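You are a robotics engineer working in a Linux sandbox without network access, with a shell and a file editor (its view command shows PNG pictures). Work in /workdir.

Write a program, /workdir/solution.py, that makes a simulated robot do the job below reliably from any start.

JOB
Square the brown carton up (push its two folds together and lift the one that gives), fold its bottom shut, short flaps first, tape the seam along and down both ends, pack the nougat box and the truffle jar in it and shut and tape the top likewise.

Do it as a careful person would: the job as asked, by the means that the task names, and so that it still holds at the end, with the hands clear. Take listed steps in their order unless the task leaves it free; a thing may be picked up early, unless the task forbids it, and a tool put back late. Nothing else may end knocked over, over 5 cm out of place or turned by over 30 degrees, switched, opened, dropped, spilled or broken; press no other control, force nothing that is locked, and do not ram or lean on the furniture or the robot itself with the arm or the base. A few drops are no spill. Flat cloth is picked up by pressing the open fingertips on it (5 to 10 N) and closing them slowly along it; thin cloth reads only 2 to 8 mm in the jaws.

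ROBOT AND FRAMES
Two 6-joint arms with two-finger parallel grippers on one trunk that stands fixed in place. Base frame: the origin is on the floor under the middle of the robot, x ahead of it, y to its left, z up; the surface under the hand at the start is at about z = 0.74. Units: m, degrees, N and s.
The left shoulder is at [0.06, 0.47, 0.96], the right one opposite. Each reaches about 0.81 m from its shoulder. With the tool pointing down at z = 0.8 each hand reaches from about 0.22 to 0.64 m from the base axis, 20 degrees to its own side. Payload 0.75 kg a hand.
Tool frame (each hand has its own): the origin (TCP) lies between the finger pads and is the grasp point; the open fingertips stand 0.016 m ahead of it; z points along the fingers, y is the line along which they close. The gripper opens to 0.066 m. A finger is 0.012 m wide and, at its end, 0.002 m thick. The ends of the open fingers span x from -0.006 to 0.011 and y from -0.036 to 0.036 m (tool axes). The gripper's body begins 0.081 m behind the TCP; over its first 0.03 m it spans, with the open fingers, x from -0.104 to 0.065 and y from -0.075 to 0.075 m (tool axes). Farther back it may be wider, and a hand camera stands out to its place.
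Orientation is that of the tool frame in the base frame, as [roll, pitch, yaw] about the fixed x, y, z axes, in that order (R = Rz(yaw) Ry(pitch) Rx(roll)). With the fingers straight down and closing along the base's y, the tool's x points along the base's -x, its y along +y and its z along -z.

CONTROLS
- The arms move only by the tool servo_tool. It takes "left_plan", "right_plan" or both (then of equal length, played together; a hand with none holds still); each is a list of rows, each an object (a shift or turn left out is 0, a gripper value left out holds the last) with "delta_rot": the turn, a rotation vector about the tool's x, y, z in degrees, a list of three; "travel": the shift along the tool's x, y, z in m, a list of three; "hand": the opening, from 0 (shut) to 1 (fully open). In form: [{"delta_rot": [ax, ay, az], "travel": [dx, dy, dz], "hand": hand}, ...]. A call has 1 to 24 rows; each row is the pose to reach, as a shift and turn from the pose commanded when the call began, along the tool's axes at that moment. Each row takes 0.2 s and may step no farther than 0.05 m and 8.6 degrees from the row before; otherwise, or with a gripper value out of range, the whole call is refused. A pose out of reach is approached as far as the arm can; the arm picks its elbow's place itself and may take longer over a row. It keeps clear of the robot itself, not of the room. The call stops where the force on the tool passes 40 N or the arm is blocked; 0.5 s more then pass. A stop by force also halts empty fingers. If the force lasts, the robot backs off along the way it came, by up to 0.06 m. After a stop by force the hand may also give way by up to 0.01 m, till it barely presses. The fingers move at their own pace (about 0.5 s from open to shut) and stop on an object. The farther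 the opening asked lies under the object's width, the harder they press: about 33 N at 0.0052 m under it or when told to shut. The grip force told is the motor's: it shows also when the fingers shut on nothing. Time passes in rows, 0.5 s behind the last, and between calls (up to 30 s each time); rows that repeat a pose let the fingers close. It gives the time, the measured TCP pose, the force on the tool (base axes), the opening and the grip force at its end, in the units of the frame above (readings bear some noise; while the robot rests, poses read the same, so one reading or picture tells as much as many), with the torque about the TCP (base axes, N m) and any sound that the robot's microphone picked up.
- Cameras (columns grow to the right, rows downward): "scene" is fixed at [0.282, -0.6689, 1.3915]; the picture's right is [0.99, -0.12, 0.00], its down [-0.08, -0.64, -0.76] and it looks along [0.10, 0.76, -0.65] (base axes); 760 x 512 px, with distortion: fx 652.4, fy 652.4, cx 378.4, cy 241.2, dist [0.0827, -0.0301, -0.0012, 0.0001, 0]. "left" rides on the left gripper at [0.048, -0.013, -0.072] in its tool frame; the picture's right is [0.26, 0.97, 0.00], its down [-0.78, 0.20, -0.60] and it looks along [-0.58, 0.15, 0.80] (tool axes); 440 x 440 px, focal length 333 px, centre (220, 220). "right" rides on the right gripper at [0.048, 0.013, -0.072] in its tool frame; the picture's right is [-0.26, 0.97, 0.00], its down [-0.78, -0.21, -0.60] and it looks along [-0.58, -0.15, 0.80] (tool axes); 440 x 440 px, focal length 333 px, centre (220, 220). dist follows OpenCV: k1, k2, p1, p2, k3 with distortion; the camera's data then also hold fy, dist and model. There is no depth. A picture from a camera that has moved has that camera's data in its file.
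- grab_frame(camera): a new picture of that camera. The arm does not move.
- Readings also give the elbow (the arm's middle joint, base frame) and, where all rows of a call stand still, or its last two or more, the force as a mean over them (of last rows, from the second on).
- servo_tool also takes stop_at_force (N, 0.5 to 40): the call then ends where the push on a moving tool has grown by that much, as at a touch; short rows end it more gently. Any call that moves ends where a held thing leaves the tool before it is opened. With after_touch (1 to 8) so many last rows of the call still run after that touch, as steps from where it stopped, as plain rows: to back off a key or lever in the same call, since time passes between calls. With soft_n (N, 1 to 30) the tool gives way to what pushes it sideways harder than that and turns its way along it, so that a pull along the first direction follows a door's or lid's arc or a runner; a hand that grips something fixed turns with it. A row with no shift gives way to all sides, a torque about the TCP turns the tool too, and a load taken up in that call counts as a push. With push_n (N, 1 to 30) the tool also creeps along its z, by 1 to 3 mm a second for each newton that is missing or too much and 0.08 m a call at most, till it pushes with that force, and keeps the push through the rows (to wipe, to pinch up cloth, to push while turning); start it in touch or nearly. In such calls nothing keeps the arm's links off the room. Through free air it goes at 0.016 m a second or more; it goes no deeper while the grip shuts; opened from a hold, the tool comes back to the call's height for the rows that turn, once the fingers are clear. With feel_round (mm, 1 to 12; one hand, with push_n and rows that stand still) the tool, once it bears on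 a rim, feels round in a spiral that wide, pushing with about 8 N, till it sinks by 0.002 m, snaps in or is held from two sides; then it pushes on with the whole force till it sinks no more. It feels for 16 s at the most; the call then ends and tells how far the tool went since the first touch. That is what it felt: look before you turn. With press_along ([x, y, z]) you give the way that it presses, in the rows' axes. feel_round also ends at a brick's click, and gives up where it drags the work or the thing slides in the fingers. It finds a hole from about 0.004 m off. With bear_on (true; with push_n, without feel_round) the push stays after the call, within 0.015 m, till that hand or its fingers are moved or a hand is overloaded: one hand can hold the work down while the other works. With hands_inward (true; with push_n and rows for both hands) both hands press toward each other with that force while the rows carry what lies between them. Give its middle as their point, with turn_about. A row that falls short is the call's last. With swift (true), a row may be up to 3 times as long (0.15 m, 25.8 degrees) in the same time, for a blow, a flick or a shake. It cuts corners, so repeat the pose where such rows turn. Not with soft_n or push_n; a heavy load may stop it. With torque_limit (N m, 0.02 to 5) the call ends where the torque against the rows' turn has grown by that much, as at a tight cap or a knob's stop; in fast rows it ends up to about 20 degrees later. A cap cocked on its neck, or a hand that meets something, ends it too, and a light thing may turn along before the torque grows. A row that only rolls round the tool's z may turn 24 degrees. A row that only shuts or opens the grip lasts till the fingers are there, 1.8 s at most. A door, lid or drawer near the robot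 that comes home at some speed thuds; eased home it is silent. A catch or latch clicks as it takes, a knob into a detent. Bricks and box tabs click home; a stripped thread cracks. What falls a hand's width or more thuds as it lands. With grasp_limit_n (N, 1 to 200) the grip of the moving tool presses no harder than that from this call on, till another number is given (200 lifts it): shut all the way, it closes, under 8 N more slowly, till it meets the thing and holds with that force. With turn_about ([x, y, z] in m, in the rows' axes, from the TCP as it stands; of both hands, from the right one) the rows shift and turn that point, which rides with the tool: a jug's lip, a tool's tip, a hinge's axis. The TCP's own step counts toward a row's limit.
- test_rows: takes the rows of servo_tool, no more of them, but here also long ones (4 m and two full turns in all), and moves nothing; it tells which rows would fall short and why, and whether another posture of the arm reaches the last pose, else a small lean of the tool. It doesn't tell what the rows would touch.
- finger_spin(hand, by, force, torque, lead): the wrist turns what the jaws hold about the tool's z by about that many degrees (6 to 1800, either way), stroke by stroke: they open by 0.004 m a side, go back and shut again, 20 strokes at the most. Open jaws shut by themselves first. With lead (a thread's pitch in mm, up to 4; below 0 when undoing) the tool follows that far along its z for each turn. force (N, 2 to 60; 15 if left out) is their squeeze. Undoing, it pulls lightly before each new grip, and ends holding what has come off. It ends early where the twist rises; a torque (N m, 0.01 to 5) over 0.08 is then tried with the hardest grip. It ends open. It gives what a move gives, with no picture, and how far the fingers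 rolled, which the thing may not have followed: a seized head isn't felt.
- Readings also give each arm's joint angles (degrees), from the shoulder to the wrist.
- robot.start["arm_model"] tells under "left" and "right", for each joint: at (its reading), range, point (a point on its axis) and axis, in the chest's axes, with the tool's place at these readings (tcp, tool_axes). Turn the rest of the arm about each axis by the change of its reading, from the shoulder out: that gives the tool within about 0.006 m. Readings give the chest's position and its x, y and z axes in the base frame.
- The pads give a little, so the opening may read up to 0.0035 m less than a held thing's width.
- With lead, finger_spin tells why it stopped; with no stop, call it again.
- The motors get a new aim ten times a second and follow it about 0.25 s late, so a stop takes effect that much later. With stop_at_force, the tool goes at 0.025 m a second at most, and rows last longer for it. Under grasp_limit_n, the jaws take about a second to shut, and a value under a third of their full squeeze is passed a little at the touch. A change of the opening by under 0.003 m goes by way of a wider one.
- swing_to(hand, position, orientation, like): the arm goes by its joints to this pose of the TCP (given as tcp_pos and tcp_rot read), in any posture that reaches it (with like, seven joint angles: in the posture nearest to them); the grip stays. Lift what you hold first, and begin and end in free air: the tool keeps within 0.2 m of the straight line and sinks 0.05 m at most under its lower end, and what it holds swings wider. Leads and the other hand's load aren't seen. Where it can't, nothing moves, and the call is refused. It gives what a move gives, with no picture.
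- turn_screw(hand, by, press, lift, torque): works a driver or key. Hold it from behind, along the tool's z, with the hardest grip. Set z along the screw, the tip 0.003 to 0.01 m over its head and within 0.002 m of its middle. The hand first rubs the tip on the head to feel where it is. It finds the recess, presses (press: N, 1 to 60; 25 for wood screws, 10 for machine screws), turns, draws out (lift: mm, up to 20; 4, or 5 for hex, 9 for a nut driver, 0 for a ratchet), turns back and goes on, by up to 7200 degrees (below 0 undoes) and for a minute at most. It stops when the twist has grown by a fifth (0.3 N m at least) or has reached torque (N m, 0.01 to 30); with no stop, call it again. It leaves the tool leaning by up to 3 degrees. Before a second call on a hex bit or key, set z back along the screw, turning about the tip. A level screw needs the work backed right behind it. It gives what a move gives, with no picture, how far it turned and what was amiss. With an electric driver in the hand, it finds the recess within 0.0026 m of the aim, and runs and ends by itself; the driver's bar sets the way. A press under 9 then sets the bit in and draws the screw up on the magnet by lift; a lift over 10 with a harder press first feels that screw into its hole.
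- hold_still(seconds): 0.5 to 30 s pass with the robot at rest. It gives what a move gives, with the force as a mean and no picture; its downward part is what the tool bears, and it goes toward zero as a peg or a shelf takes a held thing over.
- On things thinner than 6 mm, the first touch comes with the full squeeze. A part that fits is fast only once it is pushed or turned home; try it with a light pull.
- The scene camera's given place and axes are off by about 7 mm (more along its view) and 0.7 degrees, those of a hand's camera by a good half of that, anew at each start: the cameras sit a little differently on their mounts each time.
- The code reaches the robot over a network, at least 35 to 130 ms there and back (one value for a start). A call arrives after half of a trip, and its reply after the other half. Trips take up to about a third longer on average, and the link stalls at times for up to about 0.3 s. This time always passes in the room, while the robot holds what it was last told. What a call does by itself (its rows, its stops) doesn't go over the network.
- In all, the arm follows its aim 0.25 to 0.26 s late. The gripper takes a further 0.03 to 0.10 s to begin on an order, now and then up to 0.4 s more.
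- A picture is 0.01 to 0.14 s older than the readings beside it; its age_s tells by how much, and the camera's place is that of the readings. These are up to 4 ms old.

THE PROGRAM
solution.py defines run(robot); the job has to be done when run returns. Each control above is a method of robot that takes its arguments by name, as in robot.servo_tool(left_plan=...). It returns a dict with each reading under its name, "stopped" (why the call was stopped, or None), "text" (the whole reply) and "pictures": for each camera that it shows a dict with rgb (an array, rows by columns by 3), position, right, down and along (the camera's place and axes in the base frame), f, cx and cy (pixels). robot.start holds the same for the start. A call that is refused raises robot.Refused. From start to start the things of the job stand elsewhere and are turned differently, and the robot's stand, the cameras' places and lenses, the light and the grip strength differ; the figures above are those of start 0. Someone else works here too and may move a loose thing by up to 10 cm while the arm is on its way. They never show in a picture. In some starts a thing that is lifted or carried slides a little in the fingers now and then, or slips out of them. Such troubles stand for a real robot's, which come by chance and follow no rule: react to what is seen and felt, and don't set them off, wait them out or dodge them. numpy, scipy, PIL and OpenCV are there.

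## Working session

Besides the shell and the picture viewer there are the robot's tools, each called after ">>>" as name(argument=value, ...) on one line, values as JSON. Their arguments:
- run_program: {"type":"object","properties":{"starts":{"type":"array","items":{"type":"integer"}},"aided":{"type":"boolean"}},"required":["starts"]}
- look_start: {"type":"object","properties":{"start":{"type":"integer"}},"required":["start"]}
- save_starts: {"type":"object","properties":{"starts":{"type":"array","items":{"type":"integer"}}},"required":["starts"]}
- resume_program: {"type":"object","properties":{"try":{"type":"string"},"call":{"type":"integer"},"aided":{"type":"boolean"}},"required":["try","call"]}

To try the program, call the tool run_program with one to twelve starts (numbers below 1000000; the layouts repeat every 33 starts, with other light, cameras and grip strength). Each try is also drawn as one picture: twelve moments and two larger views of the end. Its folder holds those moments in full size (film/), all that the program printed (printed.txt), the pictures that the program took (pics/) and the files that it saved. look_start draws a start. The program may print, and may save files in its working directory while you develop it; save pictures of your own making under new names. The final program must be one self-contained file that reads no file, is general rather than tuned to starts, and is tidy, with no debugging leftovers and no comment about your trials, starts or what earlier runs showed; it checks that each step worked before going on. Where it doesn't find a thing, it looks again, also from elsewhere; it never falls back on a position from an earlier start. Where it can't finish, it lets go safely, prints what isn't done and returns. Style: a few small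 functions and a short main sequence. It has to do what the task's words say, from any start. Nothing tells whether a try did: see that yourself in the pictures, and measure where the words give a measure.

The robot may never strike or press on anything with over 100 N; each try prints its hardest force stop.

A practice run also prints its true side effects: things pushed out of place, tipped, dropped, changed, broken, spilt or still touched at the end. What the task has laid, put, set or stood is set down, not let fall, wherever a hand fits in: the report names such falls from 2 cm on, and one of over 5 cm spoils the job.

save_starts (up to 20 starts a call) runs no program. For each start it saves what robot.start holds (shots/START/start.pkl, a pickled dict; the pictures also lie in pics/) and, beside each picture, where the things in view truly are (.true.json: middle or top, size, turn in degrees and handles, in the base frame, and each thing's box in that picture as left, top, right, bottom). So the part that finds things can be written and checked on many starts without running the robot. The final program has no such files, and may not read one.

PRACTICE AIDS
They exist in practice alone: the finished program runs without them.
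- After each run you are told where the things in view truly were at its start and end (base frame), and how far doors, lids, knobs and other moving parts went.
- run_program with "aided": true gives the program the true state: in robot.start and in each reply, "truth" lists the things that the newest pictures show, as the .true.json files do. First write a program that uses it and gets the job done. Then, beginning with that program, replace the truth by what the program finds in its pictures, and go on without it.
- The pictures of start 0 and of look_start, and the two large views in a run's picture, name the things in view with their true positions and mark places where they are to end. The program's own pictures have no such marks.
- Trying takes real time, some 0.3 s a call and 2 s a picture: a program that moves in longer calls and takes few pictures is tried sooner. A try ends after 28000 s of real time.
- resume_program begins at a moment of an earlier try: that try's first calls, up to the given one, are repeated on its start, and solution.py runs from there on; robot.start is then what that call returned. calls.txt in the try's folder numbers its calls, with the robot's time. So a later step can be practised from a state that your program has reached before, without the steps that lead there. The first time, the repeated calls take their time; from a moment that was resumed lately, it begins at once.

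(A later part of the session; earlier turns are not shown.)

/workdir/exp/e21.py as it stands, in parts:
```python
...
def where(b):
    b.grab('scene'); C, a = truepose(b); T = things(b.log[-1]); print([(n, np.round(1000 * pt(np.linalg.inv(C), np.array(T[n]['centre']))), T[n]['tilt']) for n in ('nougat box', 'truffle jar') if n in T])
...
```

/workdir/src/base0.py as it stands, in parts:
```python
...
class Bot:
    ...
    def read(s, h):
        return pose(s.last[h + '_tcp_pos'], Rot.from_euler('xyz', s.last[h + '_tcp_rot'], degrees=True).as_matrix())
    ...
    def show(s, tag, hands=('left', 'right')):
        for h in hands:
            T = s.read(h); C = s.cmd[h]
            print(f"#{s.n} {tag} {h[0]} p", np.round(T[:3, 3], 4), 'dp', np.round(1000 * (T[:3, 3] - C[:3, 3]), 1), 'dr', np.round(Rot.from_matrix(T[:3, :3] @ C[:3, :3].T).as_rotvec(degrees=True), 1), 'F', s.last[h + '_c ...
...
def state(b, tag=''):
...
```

View /workdir/view/a.jpg

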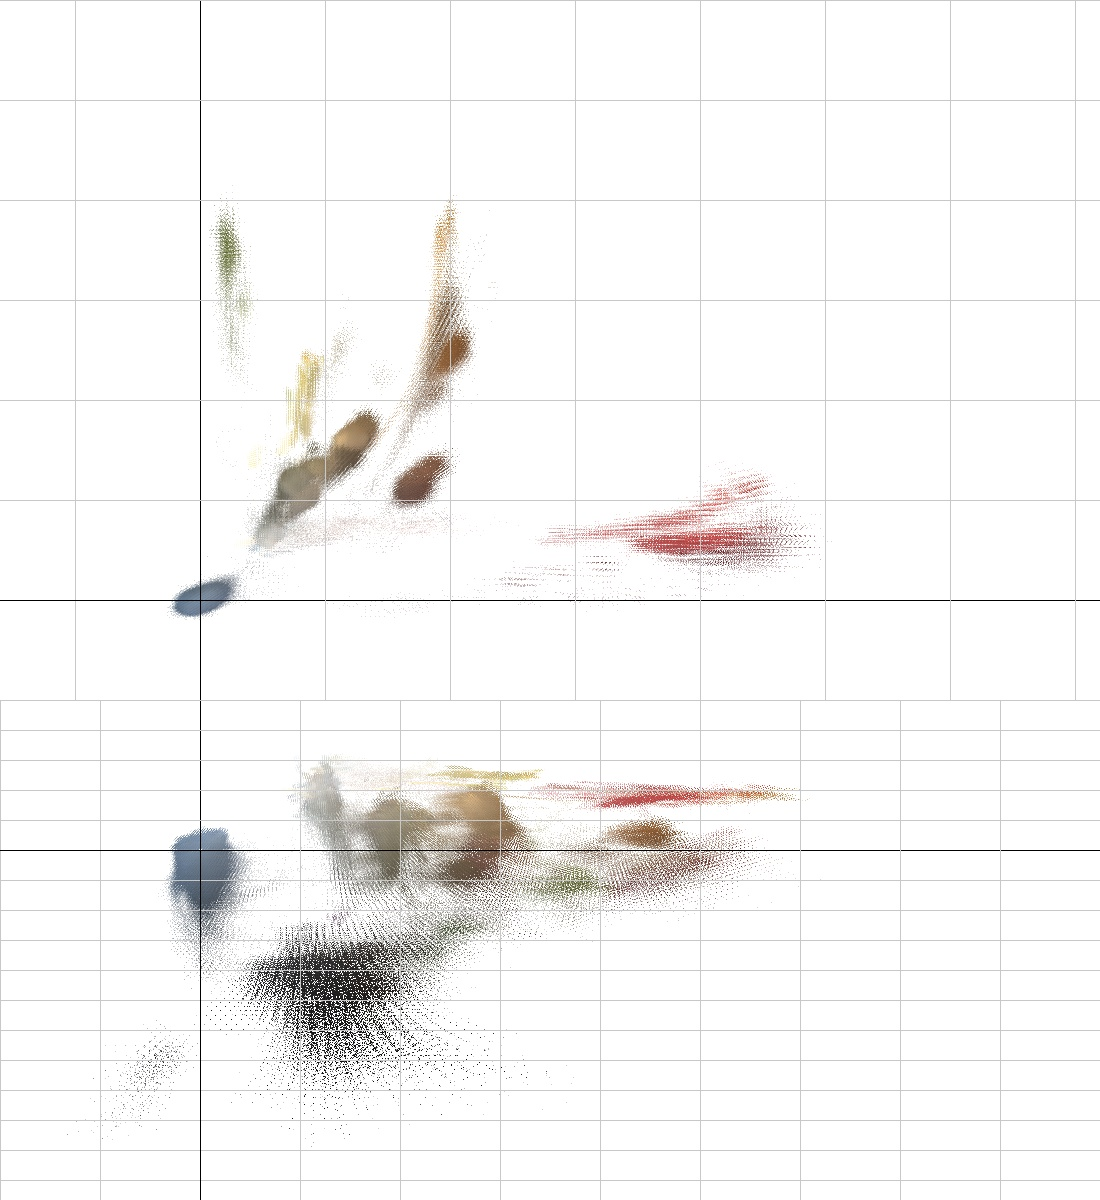

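```bash
cd /workdir && mkdir -p part && cat > part/1_geometry.py <<'E'
"""Square a flat carton up, tape its bottom, pack it and tape its top.

The hand cameras find every thing by fitting a solid model to its coloured outline. The flat
carton also serves to calibrate both arms. Forces come from aiming the soft joints past a contact.
Lengths are in m, angles in degrees and forces in N.
"""
from collections import namedtuple
from itertools import product

import cv2
import numpy as np
from scipy.optimize import least_squares
from scipy.spatial.transform import Rotation

X, Y, Z = np.eye(3)
TABLE = 0.74


class Trouble(Exception):
    """A step did not work."""


# ---------------------------------------------------------------- geometry

def unit(v):
    return np.asarray(v, float) / np.linalg.norm(v)


def sin(degrees):
    return np.sin(np.radians(degrees))


def cos(degrees):
    return np.cos(np.radians(degrees))


def wrap(angle, period=360):
    return (angle + period / 2) % period - period / 2


def heading(v):
    return np.degrees(np.arctan2(v[1], v[0]))


def rot(axis, degrees=1):
    return cv2.Rodrigues(np.radians(degrees) * np.asarray(axis, float))[0]


def turn_of(R):
    return Rotation.from_matrix(R[:3, :3]).as_rotvec(degrees=True)


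def axes(z, x):
    """The rotation with this z axis whose x axis is nearest to x."""
    y = unit(np.cross(z, x))
    return np.column_stack([np.cross(y, unit(z)), y, unit(z)])


def pose(position, R):
    T = np.eye(4)
    T[:3, :3], T[:3, 3] = R, position
    return T


def at(T, point):
    return np.asarray(point) @ T[:3, :3].T + T[:3, 3]


def moved(T, shift):
    return pose(T[:3, 3] + shift, T[:3, :3])


def about(centre, R):
    return pose(centre - R @ centre, R)


def blend(A, B, share):
    turn = turn_of(A[:3, :3].T @ B[:3, :3])
    return pose(A[:3, 3] + share * (B - A)[:3, 3], A[:3, :3] @ rot(turn, share))


def apart(A, B):
    """Distance and angle between two poses."""
    return np.linalg.norm([(B - A)[:3, 3], turn_of(A[:3, :3].T @ B[:3, :3])], axis=1)


def between(poses, step=(0.02, 5)):
    """Poses at most one step apart along the straight pieces through these."""
    dense = [poses[0]]
    for A, B in zip(poses, poses[1:]):
        dense += [blend(A, B, s) for s in np.linspace(0, 1, 2 + int(max(apart(A, B) / step)))[1:]]
    return dense
E
cat > part/2_arm.py <<'E'


# ---------------------------------------------------------------- arms

UPPER_ARM, FOREARM, WRIST_TO_TCP = np.array([0.06, 0, 0.3]), 0.3, 0.1997
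USEFUL_RANGE = np.array([[-175, 175], [-104, 70], [18, 178], [-175, 175], [6, 126], [-175, 175]])
GIVE = np.degrees(1 / np.array([70, 250, 220, 55, 100, 15]))  # degrees per N m from outside
SAG = np.array([0, 0.131, 0.102, 0.6, 0.36, 2.5])  # degrees per N m of the arm's own weight
DRY_FRICTION = np.array([0.1, 0.278, 0.047, 0.2, 0.2, 0.19])  # degrees of lag
LOAD_FRICTION = np.array([0, 0.06, 0.092, 0, 0, 0])  # degrees of lag per N m
FINGERTIP = 0.016 * Z


class Arm:
    """One arm's kinematics, calibration and softness."""

    def __init__(self, name, side):
        self.name, self.side = name, side
        self.shoulder = np.array([0.06, 0.47 * side, 0.96])
        self.offsets = np.zeros(6)  # true minus motor joint angles
        self.mount = np.eye(4)  # the camera in the tool frame
        self.contact = FINGERTIP  # where pushes act, in the tool frame
        self.weight, self.weight_at = 0, FINGERTIP
        self.read = self.aim = self.goal = None  # poses: by the motors, commanded, wanted
        self.push = np.zeros(3)
        self.lead, self.lag = np.zeros(6), np.zeros(6)

    def chain(self, q):
        """The tool pose, and a point and the axis of each joint."""
        frames = [rot(Z, q[0])]
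        for axis, angle in zip((Y, Y, Z, Y, Z), q[1:]):
            frames.append(frames[-1] @ rot(axis, angle))
        elbow = self.shoulder + frames[1] @ UPPER_ARM
        wrist = elbow + FOREARM * frames[2][:, 2]
        points = np.array([self.shoulder, self.shoulder, elbow, wrist, wrist, wrist])
        hinges = np.array([R[:, i] for R, i in zip(frames, (2, 1, 1, 2, 1, 2))])
        return pose(wrist + WRIST_TO_TCP * frames[5][:, 2], frames[5]), points, hinges

    def joints(self, T):
        """Joint angles for a tool pose, elbow up; out of reach, those of the stretched arm."""
        wrist = at(T, -WRIST_TO_TCP * Z) - self.shoulder
        a, b, d = np.linalg.norm(UPPER_ARM), FOREARM, np.linalg.norm(wrist)
        corners = np.array([a * a + d * d - b * b, b * b + d * d - a * a]) / [2 * a * d, 2 * b * d]
        upper, fore = np.degrees(np.arccos(np.clip(corners, -1, 1)))
        tilt = heading([wrist[2], np.hypot(*wrist[:2])])
        shoulder = tilt - upper - heading(UPPER_ARM[::-2])
        M = (rot(Z, heading(wrist)) @ rot(Y, tilt + fore)).T @ T[:3, :3]
        return np.array([heading(wrist), shoulder, tilt + fore - shoulder, heading(M[:, 2]),
                         heading([M[2, 2], np.hypot(*M[:2, 2])]), heading(M[2] * [-1, 1, 0])])

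    def ease(self, poses):
        """The least room that any joint has left along a path; below 0 it cannot be followed."""
        q = np.array([self.joints(T) for T in between(poses)]) - self.offsets
        if len(q) > 1 and np.abs(np.diff(q, axis=0)).max() > 45:
            return -100
        return min((q - USEFUL_RANGE[:, 0]).min(), (USEFUL_RANGE[:, 1] - q).min())

    def tool(self):
        """Where the tool truly is."""
        return self.chain(self.joints(self.read) + self.offsets)[0]

    def rest_at(self, aim):
        """Note that the robot now commands this pose."""
        self.aim, self.goal, self.push = aim, self.tool(), np.zeros(3)
        self.lead, self.lag = self.joints(self.goal), np.zeros(6)

    def aim_for(self, T, push):
        """The next pose to command, so that the tool comes to T and pushes with this force."""
        q = self.joints(T)
        _, points, hinges = self.chain(q)

        def torque(point, force, count=6):
            return np.cross(hinges, point - points) @ force * (np.arange(6) < count)

        elbow, wrist = points[2:4]
        own = (torque(0.3 * self.shoulder + 0.7 * elbow, -7.8 * Z, 2)
               + torque(0.4 * elbow + 0.6 * wrist, -7.4 * Z, 3)
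               + torque(at(T, -0.125 * Z), -8.8 * Z) + torque(at(T, [-0.07, 0, -0.12]), -1.2 * Z))
        outer = torque(at(T, self.weight_at), -self.weight * Z) - torque(at(T, self.contact), push)
        lead = q - GIVE * outer
        self.lead, self.lag = lead, np.clip(self.lag + (lead - self.lead) / 0.1, -1, 1)
        friction = self.lag * (DRY_FRICTION + LOAD_FRICTION * np.abs(own + outer))
        return self.chain(lead - SAG * own + friction - self.offsets)[0]
E
cat > part/4_vision.py <<'E'


# ---------------------------------------------------------------- vision

BLUE, GREY, WALL, CARD, FLOOR, TAPE, YELLOW, RED, GREEN, DARK = range(10)
TINTS = [(BLUE, 0, 0), (GREY, 0.14, 0.17), (WALL, 0.19, 0.27), (CARD, 0.3, 0.39),
         (CARD, 0.35, 0.47), (FLOOR, 0.45, 0.29), (TAPE, 0.48, 0.62), (TAPE, 0.47, 0.9),
         (YELLOW, 0.2, 0.54), (YELLOW, 0.15, 0.42), (RED, 0.75, 0.17), (RED, 1.1, 0.25),
         (GREEN, 0.05, 0.8)]  # log(red / green) and log(green / blue), taken from the table's

# A block or a round post: its frame maps the cube from -1 to 1 onto it.
Part = namedtuple("Part", "frame colour round", defaults=[False])
# The model of a thing: its parts as a function of its state, and how far each number may vary.
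Shape = namedtuple("Shape", "name parts spread")


def table_colour(pictures):
    """The logarithm of the table's colour: the bluest large area that these pictures show."""
    logs = np.log(np.concatenate([cv2.blur(rgb, (4, 4))[::4, ::4] for rgb in pictures]) + 4.0)
    logs = logs[logs.mean(2) > np.percentile(logs.mean(2), 75) - 0.55]
    warmth = logs[:, 0] - logs[:, 2]
    return np.median(logs[warmth < np.percentile(warmth, 10) + 0.15], axis=0)


def colours_of(rgb, table):
    logs = np.log(cv2.GaussianBlur(rgb, (0, 0), 0.8) + 4.0) - table
    tints = np.array(TINTS)
    gaps = np.linalg.norm(-np.diff(logs)[:, :, None] - tints[:, 1:], axis=3)
    colours = tints[gaps.argmin(2), 0].astype(np.uint8)
    dim = np.where(np.isin(colours, (GREY, WALL)), -0.3, -1.0)
    colours[logs.max(2) < dim] = DARK
    return colours


class View:
    """A hand camera's picture, with the colour class of each pixel."""

    def __init__(self, arm, picture, table):
        self.arm, self.motors = arm, arm.joints(arm.read)
        self.rgb = np.float32(picture["rgb"])
        self.colours = colours_of(self.rgb, table)
        self.focal, self.centre = picture["f"], np.array([picture["cx"], picture["cy"]]) - 0.5
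        self.place(arm.offsets, arm.mount)

    def place(self, offsets, mount):
        self.camera = self.arm.chain(self.motors + offsets)[0] @ mount

    def pixels(self, points):
        local = (points - self.camera[:3, 3]) @ self.camera[:3, :3]
        return self.focal * local[..., :2] / np.maximum(local[..., 2:], 0.01) + self.centre

    def rays(self, pixels):
        return (pixels - self.centre) / self.focal @ self.camera[:3, :2].T + self.camera[:3, 2]

    def on_level(self, pixels, height):
        rays, eye = self.rays(pixels), self.camera[:3, 3]
        return eye + rays * (height - eye[2]) / np.minimum(rays[..., 2:], -0.01)

    def colour(self, pixels):
        u, v = np.moveaxis(np.rint(pixels).astype(int) + 1, -1, 0)
        framed = np.pad(self.colours, 1, constant_values=DARK)
        return framed[v.clip(0, len(framed) - 1), u.clip(0, len(framed.T) - 1)]

    def cast(self, parts, pixels):
        """Depth and colour of the nearest part behind each pixel; colour -1 where there is none."""
        depth, colour = np.full(len(pixels), np.inf), np.full(len(pixels), -1)
        for part in parts:
            inverse = np.linalg.inv(part.frame)
            eye, ray = at(inverse, self.camera[:3, 3]), self.rays(pixels) @ inverse[:3, :3].T + 1e-9
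            near, far = np.sort([(-1 - eye) / ray, (1 - eye) / ray], axis=0)
            near, far = near.max(1), far.min(1)
            if part.round:
                a, b = (ray[:, :2] ** 2).sum(1), ray[:, :2] @ eye[:2]
                root = np.sqrt(np.maximum(b * b - a * (eye[:2] @ eye[:2] - 1), 0))
                near, far = np.maximum(near, (-b - root) / a), np.minimum(far, (root - b) / a)
            hit = (0 < near) & (near < far) & (near < depth)
            depth[hit], colour[hit] = near[hit], part.colour
        return depth, colour


def rim(part, eye):
    """Points on a part's edges and the edges' directions there, in its own frame."""
    steps = np.linspace(-0.9, 0.9, 10)
    if part.round:
        ring = np.array([[cos(a), sin(a), 0] for a in range(0, 360, 10)])
        eye = at(np.linalg.inv(part.frame), eye) * [1, 1, 0]
        graze = np.degrees(np.arccos(min(1, 1 / np.linalg.norm(eye))))
        pairs = [(p + end * Z, np.cross(Z, p)) for p in ring for end in (-1, 1)]
        pairs += [(rot(Z, a) @ unit(eye) + s * Z, Z) for a in (-graze, graze) for s in steps]
    else:
        pairs = [(np.roll([s, a, b], i), np.roll(X, i))
                 for i in range(3) if np.linalg.norm(part.frame[:3, i]) > 0.004
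                 for s, a, b in product(steps, (-1, 1), (-1, 1))]
    return np.array(pairs).swapaxes(0, 1)


def outline(view, parts):
    """Where the model's colour should end in a view: part, point on it, pixel, outward normal."""
    rims = [rim(part, view.camera[:3, 3]) for part in parts]
    index = np.repeat(np.arange(len(parts)), [len(r[0]) for r in rims])
    local, along = np.concatenate(rims, axis=1)
    points = on_parts(parts, index, local)
    pixels = view.pixels(points)
    normal = (view.pixels(on_parts(parts, index, local + 0.01 * along)) - pixels)[:, ::-1] * [1, -1]
    normal /= np.linalg.norm(normal, axis=1)[:, None] + 1e-9
    own = np.array([part.colour for part in parts])[index]
    same = [view.cast(parts, pixels + step * normal)[1] == own for step in (-4, -0.3, 0.3, 4)]
    normal[same[2]] *= -1
    depth = (points - view.camera[:3, 3]) @ view.camera[:3, 2]
    seen = (depth > 0.02) & (view.cast(parts, pixels)[0] > depth - 0.003)
    keep = seen & (same[0] == same[1]) & (same[1] != same[2]) & (same[2] == same[3])
    return index[keep], local[keep], pixels[keep], normal[keep]


def on_parts(parts, index, local):
    frames = np.array([part.frame for part in parts])[index]
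    return np.einsum("nij,nj->ni", frames[:, :3, :3], local) + frames[:, :3, 3]


def match(view, parts, reach):
    """The outline, each pixel moved by up to reach onto the edge that the picture shows."""
    index, local, pixels, normal = outline(view, parts)
    steps = np.arange(-reach - 4, reach + 5)
    colours = view.colour(pixels[:, None] + steps[:, None] * normal[:, None])
    inside = colours == np.array([part.colour for part in parts])[index, None]
    outside = ~inside & (colours != DARK)
    edges = inside[:, 1:-7] & inside[:, 2:-6] & inside[:, 3:-5] & ~inside[:, 4:-4]
    edges &= outside[:, 7:-1] & outside[:, 8:]
    nearest = np.where(edges, np.abs(steps[4:-4]), np.inf).argmin(1)
    keep = edges.any(1)
    pixels = pixels + (steps[4:-4][nearest, None] - 0.5) * normal
    index, local, pixels, normal = index[keep], local[keep], pixels[keep], normal[keep]
    if keep.any():
        line = np.float32(pixels[:, None] + np.linspace(-3, 3, 13)[:, None] * normal[:, None])
        rgb = cv2.remap(view.rgb, line[..., 0], line[..., 1], cv2.INTER_LINEAR)
        rgb -= rgb[:, -1:]
        share = (rgb * rgb[:, :1]).sum(2) / ((rgb[:, :1] ** 2).sum(2) + 1)
        pixels = pixels + (share.clip(0, 1).sum(1)[:, None] - 6.5) / 2 * normal
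    return index, local, pixels, normal


def misfit(view, parts, matches):
    index, local, pixels, normal = matches
    return ((view.pixels(on_parts(parts, index, local)) - pixels) * normal).sum(1)


def fit(views, shape, guess, reaches=(24, 12, 6, 3)):
    """The state near a guess in which the shape's outline lies best on the pictures' edges."""
    spread = np.array(shape.spread, float)
    free = np.diag(spread)[spread > 0]
    change = np.zeros(len(free))
    for reach in reaches:
        matches = [match(view, shape.parts(guess + change @ free), reach) for view in views]

        def residuals(trial):
            parts = shape.parts(guess + trial @ free)
            errors = np.concatenate([misfit(v, parts, m) for v, m in zip(views, matches)])
            return np.r_[np.arcsinh(errors * 4 / reach), trial]

        change = least_squares(residuals, change, loss="soft_l1", max_nfev=8).x
    return guess + change @ free


def agreement(views, parts):
    """How well the parts' area and that of their colours overlap in the pictures, from 0 to 1."""
    both = either = 0
    for view in views:
        grid = np.mgrid[1:len(view.colours.T):3, 1:len(view.colours):3].T
        shown = view.colour(grid)
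        hues = [part.colour for part in parts if part.colour != DARK]
        model = np.isin(view.cast(parts, grid.reshape(-1, 2))[1].reshape(shown.shape), hues)
        near = cv2.dilate(np.uint8(model), np.ones((13, 13))) > 0
        alike = np.isin(shown, hues + [TAPE] * (CARD in hues))
        both += (model & alike).sum()
        either += ((model & np.isin(shown, (BLUE, FLOOR))) | (near & alike)).sum()
    return both / (either + 3)
E
cat > part/5_shapes.py <<'E'


# ---------------------------------------------------------------- the things

LENGTH, WIDTH, FLAP, BOARD = 0.2, 0.14, 0.071, 0.003
# middle, direction along it, outward normal, half length and half height, in the carton's frame
Wall = namedtuple("Wall", "middle along out length height")


def block(T, centre, half, colour, round=False):
    return Part(T @ pose(centre, np.diag(half)), colour, round)


def walls(corner):
    """The four walls at this corner angle. The carton's x is along its seam, z to its bottom."""
    across = WIDTH / 2 * rot(Z, corner) @ X
    posts = [a * LENGTH / 2 * X + b * across for a, b in ((-1, -1), (1, -1), (1, 1), (-1, 1))]
    result = []
    for a, b, height in zip(posts, posts[1:] + posts[:1], (0.0505, 0.047) * 2):
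        along = unit(b - a)
        out = along[[1, 0, 2]] * [1, -1, 0]
        result.append(Wall((a + b + BOARD * out) / 2, along, out, (b - a) @ along / 2, height))
    return result


def carton_parts(T, corner, flaps=np.zeros(8)):
    """Walls and flaps; the flaps' angles are those of the bottom, then those of the top."""
    parts = []
    for i, wall in enumerate(walls(corner)):
        W = T @ pose(wall.middle, np.column_stack([wall.along, -wall.out, Z]))
        parts.append(block(W, 0, [wall.length, BOARD / 2, wall.height], CARD))
        for end, angle in ((1, flaps[i]), (-1, flaps[i + 4])):
            hinge = W @ pose(end * wall.height * Z, rot(X, -end * angle))
            half = [wall.length - BOARD, BOARD / 2, FLAP / 2]
            parts.append(block(hinge, end * FLAP / 2 * Z, half, CARD))
    return parts


def on_table(state, height=0):
    """The pose of a thing whose state begins with x, y and its heading."""
    return pose([state[0], state[1], TABLE + height], rot(Z, state[2]))


def flat_parts(state):
    """The flat carton; the state ends with a tilt and a rise that take up a camera's error."""
    T = on_table(state, 0.006 + state[5]) @ pose(0, rot([state[3], state[4], 0]) @ rot(X, 90))
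    return carton_parts(T, 2.4)


FLAT = Shape("flat carton", flat_parts, [0.03, 0.03, 10, 0, 0, 0])
E
cat > exp/an13.py <<'E'
import sys,pickle,time,glob
for f in ('1_geometry','2_arm','4_vision','5_shapes'): exec(open(f'/workdir/part/{f}.py').read())
np.set_printoptions(precision=2,suppress=True,linewidth=200,floatmode='fixed',sign=' ')
def rd(d,h): return pose(d[h+'_tcp_pos'],Rotation.from_euler('xyz',d[h+'_tcp_rot'],degrees=True).as_matrix())
def cam(p): return pose(p['position'],np.column_stack([p['right'],p['down'],p['along']]))
MN={'left':pose([.0484,-.0128,-.0727],rot([-31.16,-23.965,72.425])),'right':pose([.0484,.0128,-.0727],rot([-25.675,-33.36,100.79]))}
def rough(v):
    n,lab,st,_=cv2.connectedComponentsWithStats(cv2.morphologyEx(np.uint8(v.colours==CARD),cv2.MORPH_OPEN,np.ones((3,3))))
    P=v.on_level(np.argwhere(lab==1+st[1:,4].argmax())[:,::-1],TABLE+.01)[:,:2];c,s,a=cv2.minAreaRect(np.float32(P))
    return np.array([*c,wrap(a+90*(s[1]>s[0])+54,180)-54,0,0,0])
out={}
for run in sys.argv[1:]:
    L=pickle.load(open(run+'/log.pkl','rb'));A={h:Arm(h,s) for h,s in(('left',1),('right',-1))};V=[];t0=time.time()
    tb={h:table_colour([l['pictures'][h]['rgb'] for l in L if h in l['pictures']][:2]) for h in A}
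    for l in L:
        if l['kind']!='grab':last=l;continue
        h,p=list(l['pictures'].items())[0]
        if h=='scene':continue
        a=A[h];a.read=rd(last,h);a.mount=MN[h];v=View(a,p,tb[h]);v.m2=a.joints(cam(p)@np.linalg.inv(MN[h]));v.m3=np.delete(last[h+'_joint angles'],2)*[-a.side,1,1,-a.side,1,-a.side];v.m1=v.motors;v.cmd=a.joints(last['cmd'][h])
        v.state=fit([v],FLAT._replace(spread=[.03,.03,10,5,5,.02]),rough(v));v.ag=agreement([v],flat_parts(v.state));v.m=match(v,flat_parts(v.state),3);v.res=np.median(np.abs(misfit(v,flat_parts(v.state),v.m)));V.append(v)
    print(run,time.time()-t0,np.array([v.ag for v in V]).min(),np.percentile([v.res for v in V],[0,50,100]),min(len(v.m[0]) for v in V))
    for v in V: del v.rgb,v.colours
    out[run]=V
pickle.dump(out,open('/tmp/cal.pkl','wb'))
E
ls runs | head -4; python3 exp/an13.py runs/049_*
```

```text
004_start2
005_start14
005_start26
005_start27
runs/049_start0 9.869728326797485 0.98979418268413 [ 0.10  0.20  0.30] 47
runs/049_start13 9.977631092071533 0.9899836467702371 [ 0.09  0.17  0.31] 53
runs/049_start31 9.739408254623413 0.9927467073869058 [ 0.11  0.17  0.30] 49
runs/049_start5 9.640439987182617 0.7677765843179377 [ 0.08  0.16  0.27] 38
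```

```bash
cd /workdir && cat > exp/an14.py <<'E'
exec(open('/workdir/exp/an13.py').read().split('out={}')[0])
D=pickle.load(open('/tmp/cal.pkl','rb'))
def grav(a,q):
    T,pt,ax=a.chain(q);e,w=pt[2],pt[3]
    ms=[(0.8,a.shoulder+.7*(e-a.shoulder),2),(0.75,e+.6*(w-e),3),(0.9,w+0.075*T[:3,2],5),(0.12,w+0.08*T[:3,2]-0.07*T[:3,0],6)]
    return np.array([sum(m*9.81*ax[j]@np.cross(c-pt[j],-Z) for m,c,k in ms if j<k) for j in range(6)])
def truth(run):
    T={t['name']:t for t in pickle.load(open(run+'/log.pkl','rb'))[0]['truth']};l,b=np.array(T['brown carton left wall']['centre']),np.array(T['brown carton back wall']['centre']);u=unit(b-l)
    return np.r_[((l+.1*u+b-.07*u)/2)[:2],heading(u)]
def bundle(V,src,flex=0,lash=0,bias=0,foc=0):
    s0=V[0].state*[1,1,1,0,0,0]
    def res(x,full=False):
        parts=flat_parts(s0+np.r_[x[:3]*[.03,.03,10],0,0,0]);o=[]
        for v in V:
            y=x[4:29] if v.arm.side>0 else x[29:];v.motors=getattr(v,src);v.focal=332.7*(1+.01*foc*y[24])
            v.place(y[:6]*[2,1,1,4,3,5]+flex*y[12:18]*v.g*[0,.05,.1,1,1,10]+lash*y[18:24]*v.d*.3,pose(MN[v.arm.name][:3,3]+y[6:9]*.004,rot(y[9:12],.3)@MN[v.arm.name][:3,:3]))
            o.append((misfit(v,parts,v.m)+bias*x[3]*.3)*2)
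        return o if full else np.concatenate(o+[x])
    R=least_squares(res,np.zeros(54),loss='soft_l1',max_nfev=12);x=R.x
    return x,np.median(np.abs(R.fun))/2,s0[:3]+x[:3]*[.03,.03,10]
for run,V in D.items():
    for i,v in enumerate(V): v.g=grav(v.arm,v.m1);v.d=np.sign(v.m1-V[i-1].m1)*(i%14>0)
    t=truth(run)
    for k in (('m1',),('m2',),('m3',),('m2',0,0,1),('m2',1,0,1),('m2',0,1,1),('m2',0,0,1,1),('m2',1,1,1,1)):
        x,r,s=bundle(V,*k);print(run[-7:],k,'%.3f'%r,(s-t)*[1000,1000,1],'bias %.2f'%(x[3]*.3))
    for y in (x[4:29],x[29:]): print('   ',y[:6]*[2,1,1,4,3,5],y[6:9]*4,'\n   ',y[12:18]*[0,.05,.1,1,1,10],y[18:24]*.3,y[24:])
E
time python3 exp/an14.py
```

```text
_start0 ('m1',) 0.469 [ 4.43  2.60  0.29] bias -0.00
_start0 ('m2',) 0.501 [ 1.96  2.32  0.37] bias 0.00
_start0 ('m3',) 0.419 [ 3.56  1.22  0.04] bias 0.00
_start0 ('m2', 0, 0, 1) 0.503 [ 1.92  2.32  0.37] bias -0.05
_start0 ('m2', 1, 0, 1) 0.457 [ 3.18  2.84  0.45] bias -0.05
_start0 ('m2', 0, 1, 1) 0.318 [ 2.37  2.64  0.32] bias -0.11
_start0 ('m2', 0, 0, 1, 1) 0.441 [ 2.28  2.36  0.36] bias -0.06
_start0 ('m2', 1, 1, 1, 1) 0.295 [ 4.17  2.52  0.31] bias -0.47
    [ 0.79  0.66 -0.04 -0.26 -0.02  1.04] [-0.92  6.52 -0.22] 
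    [ 0.00 -0.03 -0.02 -0.25 -0.18 -1.68] [-0.00  0.01  0.00 -0.04 -0.02  0.07] [ 0.45]
    [ 0.45  0.22 -0.17  0.57 -2.17  2.28] [ 3.27 -0.47 -2.23] 
    [-0.00 -0.02 -0.05  0.04  0.10  1.04] [ 0.02  0.02  0.02  0.02 -0.00 -0.03] [ 0.19]
start13 ('m1',) 0.354 [-1.20  1.37 -0.28] bias 0.00
start13 ('m2',) 0.372 [ 0.56  1.74 -0.15] bias -0.00
start13 ('m3',) 0.358 [-0.40  1.22 -0.32] bias 0.00
start13 ('m2', 0, 0, 1) 0.375 [ 0.44  1.79 -0.15] bias -0.10
start13 ('m2', 1, 0, 1) 0.296 [ 0.17  1.47 -0.20] bias -0.17
start13 ('m2', 0, 1, 1) 0.349 [ 0.48  1.69 -0.14] bias -0.11
start13 ('m2', 0, 0, 1, 1) 0.373 [ 0.08  1.79 -0.17] bias -0.06
start13 ('m2', 1, 1, 1, 1) 0.310 [ 1.34  1.59 -0.16] bias -0.06
    [-0.50  0.15 -0.09  2.03 -0.01  5.37] [-1.49 -2.45 -1.14] 
    [ 0.00 -0.00 -0.01  0.02  0.13  0.12] [ 0.03  0.01  0.03 -0.03  0.00  0.03] [-0.08]
    [ 0.30 -0.25 -0.17 -0.34  0.66 -0.06] [ 0.04 -1.23 -3.31] 
    [-0.00 -0.02 -0.01  0.45  0.49  1.39] [ 0.00 -0.03 -0.03 -0.01 -0.02  0.02] [-0.43]
start31 ('m1',) 0.290 [-3.90 -0.35 -0.41] bias 0.00
start31 ('m2',) 0.371 [-2.23 -0.35 -0.15] bias -0.00
start31 ('m3',) 0.378 [-3.89 -0.46 -0.34] bias -0.00
start31 ('m2', 0, 0, 1) 0.373 [-2.52 -0.42 -0.15] bias -0.57
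start31 ('m2', 1, 0, 1) 0.326 [-1.48 -0.39 -0.03] bias -0.83
start31 ('m2', 0, 1, 1) 0.310 [-1.63 -0.29 -0.11] bias -0.75
start31 ('m2', 0, 0, 1, 1) 0.358 [-2.54 -0.24 -0.20] bias -0.89
start31 ('m2', 1, 1, 1, 1) 0.284 [-2.00  0.11 -0.09] bias -0.77
    [-0.33  0.04  0.07  1.14  0.33  1.94] [-0.15  1.26 -0.14] 
    [-0.00  0.01 -0.01 -0.01  0.12 -2.35] [ 0.02 -0.02 -0.00 -0.06 -0.01  0.01] [ 0.30]
    [ 0.28  0.37 -0.31 -1.15  1.10 -0.27] [-3.91  0.69  3.84] 
    [-0.00 -0.01 -0.02  0.19  0.09 -0.11] [ 0.02 -0.03 -0.02 -0.03 -0.01 -0.02] [ 0.42]
_start5 ('m1',) 0.801 [-3.65  4.68  1.42] bias 0.00
_start5 ('m2',) 0.428 [ 0.23  3.44 -0.37] bias -0.00
_start5 ('m3',) 0.685 [-3.71  3.79  0.81] bias 0.00
_start5 ('m2', 0, 0, 1) 0.423 [ 0.28  3.45 -0.37] bias 0.03
_start5 ('m2', 1, 0, 1) 0.379 [-0.33  4.16 -0.37] bias 0.03
_start5 ('m2', 0, 1, 1) 0.353 [-2.29  3.58  0.15] bias 0.03
_start5 ('m2', 0, 0, 1, 1) 0.322 [-0.41  3.96 -0.36] bias -0.28
_start5 ('m2', 1, 1, 1, 1) 0.318 [-1.42  4.31  0.02] bias 0.02
    [-2.03  0.58 -0.40  6.39  0.22 -1.32] [ 0.89  3.83  1.88] 
    [-0.00  0.02 -0.01  0.24  0.08 -0.32] [ 0.01 -0.02 -0.01 -0.01 -0.01  0.04] [ 0.17]
    [ 0.37 -0.01 -0.06  1.24 -1.01 -3.48] [-7.43  2.44 -0.05] 
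    [-0.00 -0.00  0.00 -0.04  0.11  0.09] [-0.00 -0.02 -0.02 -0.06  0.01 -0.03] [ 0.67]
real	1m3.054s
user	1m35.301s
sys	0m0.142s
```

```bash
cd /workdir && python3 - <<'E'
s=open('part/4_vision.py').read()
s=s.replace('''            errors = np.concatenate([misfit(v, parts, m) for v, m in zip(views, matches)])
            return np.r_[np.arcsinh(errors * 4 / reach), trial]

        change = least_squares(residuals, change, loss="soft_l1", max_nfev=8).x
''','''            return np.concatenate([misfit(v, parts, m) for v, m in zip(views, matches)])

        change = solve(residuals, change, reach / 4, 2)
''')
s=s.replace('''def fit(views''','''def solve(residuals, x, noise, rounds):
    """Least squares that heeds outliers little; each unknown is expected within 1 of 0."""
    for _ in range(rounds):
        r = residuals(x)
        slopes = np.array([(residuals(x + 1e-3 * e) - r) / 1e-3 for e in np.eye(len(x))])
        weighted = slopes / (max(noise, 2 * np.median(np.abs(np.r_[r, 0]))) ** 2 + r ** 2)
        x = x - np.linalg.solve(weighted @ slopes.T + np.eye(len(x)), weighted @ r + x)
    return x


def fit(views''')
open('part/4_vision.py','w').write(s)
s=open('part/1_geometry.py').read().replace('from scipy.optimize import least_squares\n','');open('part/1_geometry.py','w').write(s)
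s=open('exp/an14.py').read()
s=s.replace("o.append((misfit(v,parts,v.m)+bias*x[3]*.3)*2)","o.append(misfit(v,parts,v.m)+bias*x[3]*.3)").replace("np.concatenate(o+[x])","np.concatenate(o)").replace("R=least_squares(res,np.zeros(54),loss='soft_l1',max_nfev=12);x=R.x","x=solve(res,np.zeros(54),1.5,7)").replace("np.median(np.abs(R.fun))/2","np.median(np.abs(res(x)))").replace("('m2',0,0,1),('m2',1,0,1),('m2',0,1,1),('m2',0,0,1,1),('m2',1,1,1,1)","('m1',0,0,1),('m1',1,0,1),('m1',0,1,1),('m1',0,0,1,1),('m1',1,1,1,1)")
open('exp/an14.py','w').write(s)
E
export OMP_NUM_THREADS=1; time python3 exp/an14.py
```

```text
_start0 ('m1',) 0.471 [ 4.21  2.41  0.25] bias 0.00
_start0 ('m2',) 0.316 [ 1.91  2.79  0.25] bias 0.00
_start0 ('m3',) 0.452 [ 3.87  1.34  0.10] bias 0.00
_start0 ('m1', 0, 0, 1) 0.471 [ 4.09  2.42  0.24] bias -0.47
_start0 ('m1', 1, 0, 1) 0.449 [ 5.27  2.76  0.32] bias -0.49
_start0 ('m1', 0, 1, 1) 0.397 [ 3.77  1.85  0.24] bias -0.50
_start0 ('m1', 0, 0, 1, 1) 0.465 [ 4.10  2.37  0.25] bias -0.58
_start0 ('m1', 1, 1, 1, 1) 0.375 [ 4.94  2.24  0.32] bias -0.66
    [ 0.86  0.23  0.30 -0.27 -0.09  1.09] [-1.54  6.84  0.45] 
    [ 0.00 -0.01 -0.04 -0.14 -0.09 -4.24] [ 0.01 -0.02  0.01  0.01  0.01  0.13] [ 0.48]
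    [ 0.34  0.17 -0.40  0.47 -2.27  2.19] [ 3.17 -0.02 -2.56] 
    [ 0.00 -0.02  0.03 -0.06  0.15  0.48] [ 0.00  0.05  0.05  0.10  0.05 -0.02] [ 0.23]
start13 ('m1',) 0.368 [-1.09  1.34 -0.28] bias 0.00
start13 ('m2',) 0.389 [-0.60  2.00 -0.20] bias 0.00
start13 ('m3',) 0.376 [-0.27  1.28 -0.33] bias 0.00
start13 ('m1', 0, 0, 1) 0.369 [-1.17  1.40 -0.26] bias -0.15
start13 ('m1', 1, 0, 1) 0.313 [-0.77  0.31 -0.33] bias -0.41
start13 ('m1', 0, 1, 1) 0.342 [-0.91  1.10 -0.31] bias -0.19
start13 ('m1', 0, 0, 1, 1) 0.372 [-1.17  1.43 -0.27] bias -0.15
start13 ('m1', 1, 1, 1, 1) 0.298 [-0.96  0.04 -0.38] bias -0.44
    [-0.76  0.75 -0.05  2.09  0.07  5.34] [-0.66 -2.31 -3.97] 
    [ 0.00 -0.02 -0.10 -0.25 -0.03 -0.67] [ 0.01  0.01  0.03  0.02  0.01  0.01] [ 0.22]
    [ 0.28 -0.09  0.00 -0.34  0.71  0.16] [ 1.45 -1.36 -4.07] 
    [ 0.00 -0.02 -0.03  0.59  0.44  0.79] [ 0.00  0.00 -0.04 -0.01 -0.02 -0.01] [-0.40]
start31 ('m1',) 0.308 [-3.92 -0.39 -0.39] bias 0.00
start31 ('m2',) 0.389 [-2.20 -0.36 -0.14] bias 0.00
start31 ('m3',) 0.395 [-3.87 -0.42 -0.34] bias 0.00
start31 ('m1', 0, 0, 1) 0.306 [-4.29 -0.43 -0.40] bias -0.50
start31 ('m1', 1, 0, 1) 0.278 [-3.21 -1.00 -0.40] bias -0.56
start31 ('m1', 0, 1, 1) 0.274 [-3.92 -0.74 -0.47] bias -0.57
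start31 ('m1', 0, 0, 1, 1) 0.306 [-4.30 -0.40 -0.40] bias -0.65
start31 ('m1', 1, 1, 1, 1) 0.270 [-3.45 -1.15 -0.47] bias -0.69
    [-0.57  0.24  0.04  1.07  0.43  2.10] [ 0.12  1.24  0.79] 
    [ 0.00 -0.02 -0.02  0.00 -0.04 -1.51] [ 0.01  0.00  0.03  0.02  0.01 -0.00] [ 0.44]
    [ 0.37  0.29 -0.40 -1.05  1.03  0.06] [-3.83  0.61  3.11] 
    [ 0.00 -0.00  0.03  0.09  0.11 -0.38] [ 0.00 -0.01 -0.00 -0.01  0.02 -0.03] [ 0.32]
_start5 ('m1',) 0.306 [ 0.80  3.95 -0.18] bias 0.00
_start5 ('m2',) 0.341 [-0.31  3.99 -0.33] bias 0.00
_start5 ('m3',) 0.427 [ 0.43  4.98 -0.18] bias 0.00
_start5 ('m1', 0, 0, 1) 0.313 [ 0.43  3.82 -0.19] bias -0.35
_start5 ('m1', 1, 0, 1) 0.307 [ 2.48  3.30 -0.32] bias -0.52
_start5 ('m1', 0, 1, 1) 0.300 [ 1.95  3.45 -0.25] bias -0.48
_start5 ('m1', 0, 0, 1, 1) 0.310 [ 0.42  3.83 -0.20] bias -0.41
_start5 ('m1', 1, 1, 1, 1) 0.299 [ 2.72  3.10 -0.30] bias -0.54
    [-1.75  1.16 -0.79  6.48  0.22 -0.68] [-0.90  3.30  3.67] 
    [ 0.00 -0.03 -0.01  0.02 -0.21  4.42] [-0.01 -0.05 -0.00  0.03 -0.02 -0.07] [-0.07]
    [-0.16  0.13 -0.18  1.23 -0.97 -3.56] [-8.30  1.73  3.51] 
    [ 0.00 -0.01 -0.01  0.08  0.10 -0.97] [-0.00 -0.03 -0.01  0.00 -0.01  0.04] [ 0.21]
real	0m39.291s
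user	0m39.093s
sys	0m0.076s
```

```bash
cd /workdir && cat > exp/an15.py <<'E'
exec(open('/workdir/exp/an13.py').read().split('out={}')[0])
A={h:Arm(h,s) for h,s in(('left',1),('right',-1))};rows=[]
for h,a in A.items():
    M=[];R=[]
    for i in range(36):
        s=pickle.load(open(f'shots/{i}/start.pkl','rb'));p=s['pictures'][h];a.read=rd(s,h);v=View(a,p,table_colour([p['rgb']]));v.camera=MN[h];M.append(v.colours==DARK);R.append(p['rgb'])
    M=np.float32(np.mean(M,0));row=[np.uint8(255*(R[12][...,::-1]/255)**.5)]
    for sy in (-1,1):
        z,x=np.mgrid[.03:-.058:440j,-.044:.044:440j];px=np.float32(v.pixels(np.stack([x,0*x+sy*.033,z],-1)))
        m=cv2.remap(M,px[...,0],px[...,1],1);im=cv2.remap(row[0],px[...,0],px[...,1],1)
        im[cv2.morphologyEx(np.uint8(m>.5),cv2.MORPH_GRADIENT,np.ones((2,2)))>0]=(0,0,255);im[:,20::50]=im[:,20::50]//2+100;im[::50]=im[::50]//2+100;im[150]=255;im[:,220]=255;row.append(im)
    rows.append(np.hstack(row))
cv2.imwrite('view/a.jpg',np.vstack(rows))
E
python3 exp/an15.py
```

```text
(no output)
```

View /workdir/view/a.jpg

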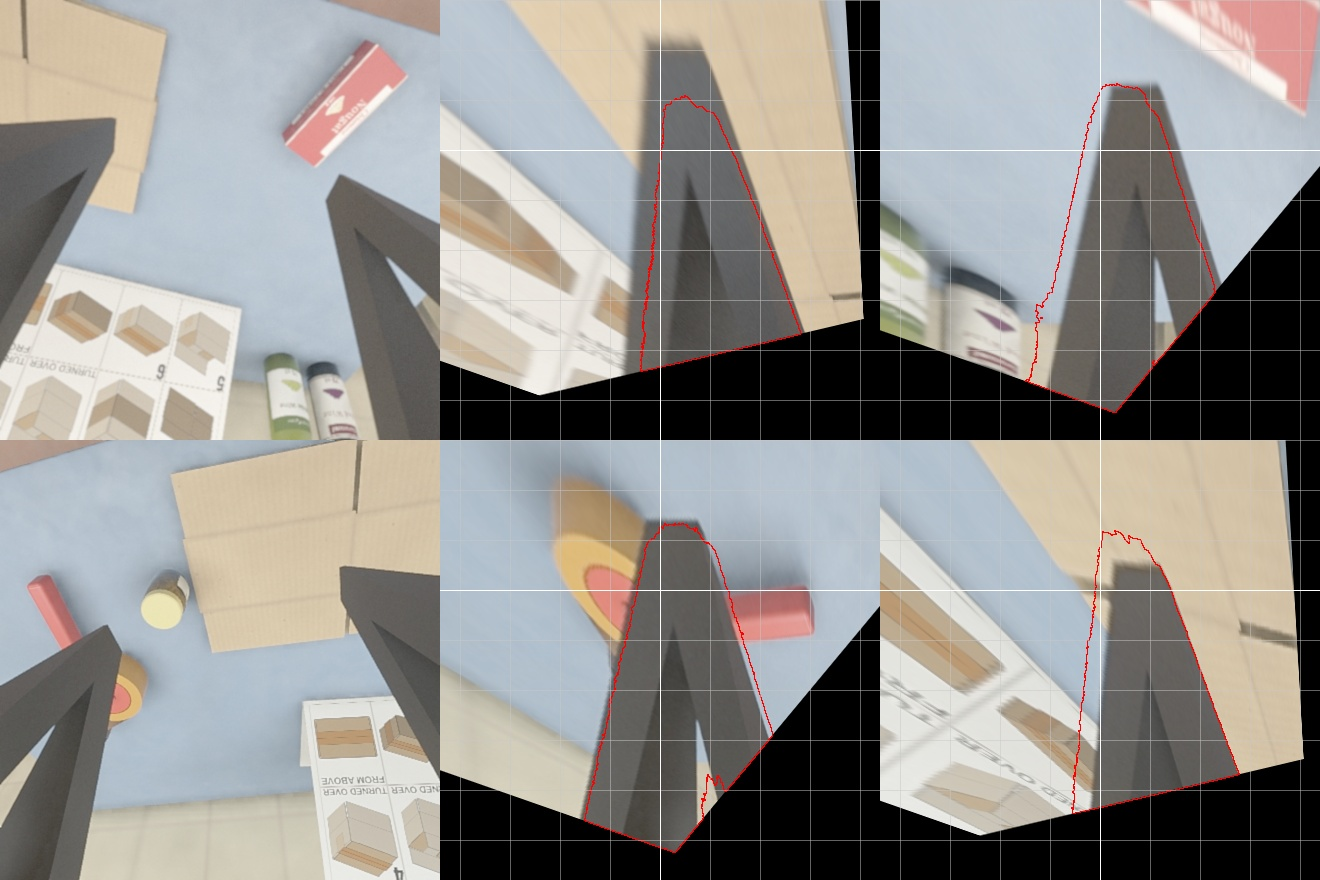

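```bash
cd /workdir && cat > exp/an16.py <<'E'
exec(open('/workdir/exp/an13.py').read().split('out={}')[0])
from scipy.optimize import least_squares
def tips(views):
    dark=np.uint8(np.mean([v.colours==DARK for v in views],0)>.7);dark=cv2.morphologyEx(dark,cv2.MORPH_OPEN,np.ones((3,3)))
    n,lab,st,cen=cv2.connectedComponentsWithStats(dark);o=[]
    for i,d in zip(sorted(1+st[1:,4].argsort()[-2:],key=lambda i:cen[i,0]),(.5,-.5)):
        P=np.argwhere(lab==i)[:,::-1];o.append(P[(P@[d,-1]).argmax()])
    return np.array(o)
if __name__=='__main__':
  A={h:Arm(h,s) for h,s in(('left',1),('right',-1))};T={};VV={}
  for h,a in A.items():
    T[h]=[]
    for i in range(36):
        s=pickle.load(open(f'shots/{i}/start.pkl','rb'));p=s['pictures'][h];a.read=rd(s,h);v=View(a,p,table_colour([p['rgb']]));v.camera=MN[h];T[h].append(tips([v]));VV[h]=v
    T[h]=np.array(T[h]);ok=np.abs(T[h]-np.median(T[h],0)).max((1,2))<50;print(h,T[h][[0,13,31,5]].reshape(-1,4).tolist());T[h]=T[h][ok];print(ok.sum(),T[h].mean(0).ravel(),T[h].std(0).ravel())
  R=least_squares(lambda x:np.concatenate([(VV[h].pixels(x*[[1,-1,1],[1,1,1]])-T[h].mean(0)).ravel() for h in A]),[.01,.033,.013]);print(R.x*1000,R.fun)
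  for h in A:
    S=[least_squares(lambda x:(VV[h].pixels(R.x*[[1,-1,1],[1,1,1]]-x)-t).ravel(),[0,0,0]) for t in T[h]];print(np.std([s.x for s in S],0)*1000,np.array([np.abs(s.fun).max() for s in S]).round(1));print(S[0].x*1000,S[5].x*1000)
E
python3 exp/an16.py
```

```text
left [[83, 113, 317, 173], [119, 117, 340, 174], [103, 120, 330, 178], [92, 122, 324, 179]]
35 [ 105.03  121.91  334.14  179.63] [ 10.57  10.59  10.21   7.59]
right [[116, 187, 327, 134], [121, 174, 330, 121], [93, 172, 329, 113], [84, 161, 324, 98]]
36 [ 107.08  182.00  332.89  125.44] [ 12.45   9.36  11.61  11.71]
[  7.04  34.98  18.23] [ 0.33  2.41 -0.98  0.43 -1.35 -1.95  0.66 -1.06]
[ 3.86  2.52  3.94] [ 1.10  0.90  0.10  0.50  0.70  0.20  1.10  0.60  0.20  0.50  0.80  0.40  0.40  1.00  2.00  1.50  0.10  1.60  1.10  1.00  1.30  0.30  0.70  0.70  0.40  1.00  0.90  0.60  1.20  0.60  1.10  0.20  1.10
  0.40  1.30]
[-1.47  6.13  0.20] [-0.09  3.40  0.91]
[ 4.72  2.68  5.70] [ 1.10  0.60  1.70  0.10  1.70  0.70  1.10  0.30  9.50  0.40  1.40  1.40  0.50  0.80  0.50  1.40  0.40  0.80  1.40  0.80  0.50  0.90  0.10  0.70  2.40  0.20  0.40  0.20  0.10  0.50  0.00  0.00  1.40
  1.40  0.40  0.90]
[ 5.43  0.69 -5.56] [-8.49  2.38  1.62]
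```

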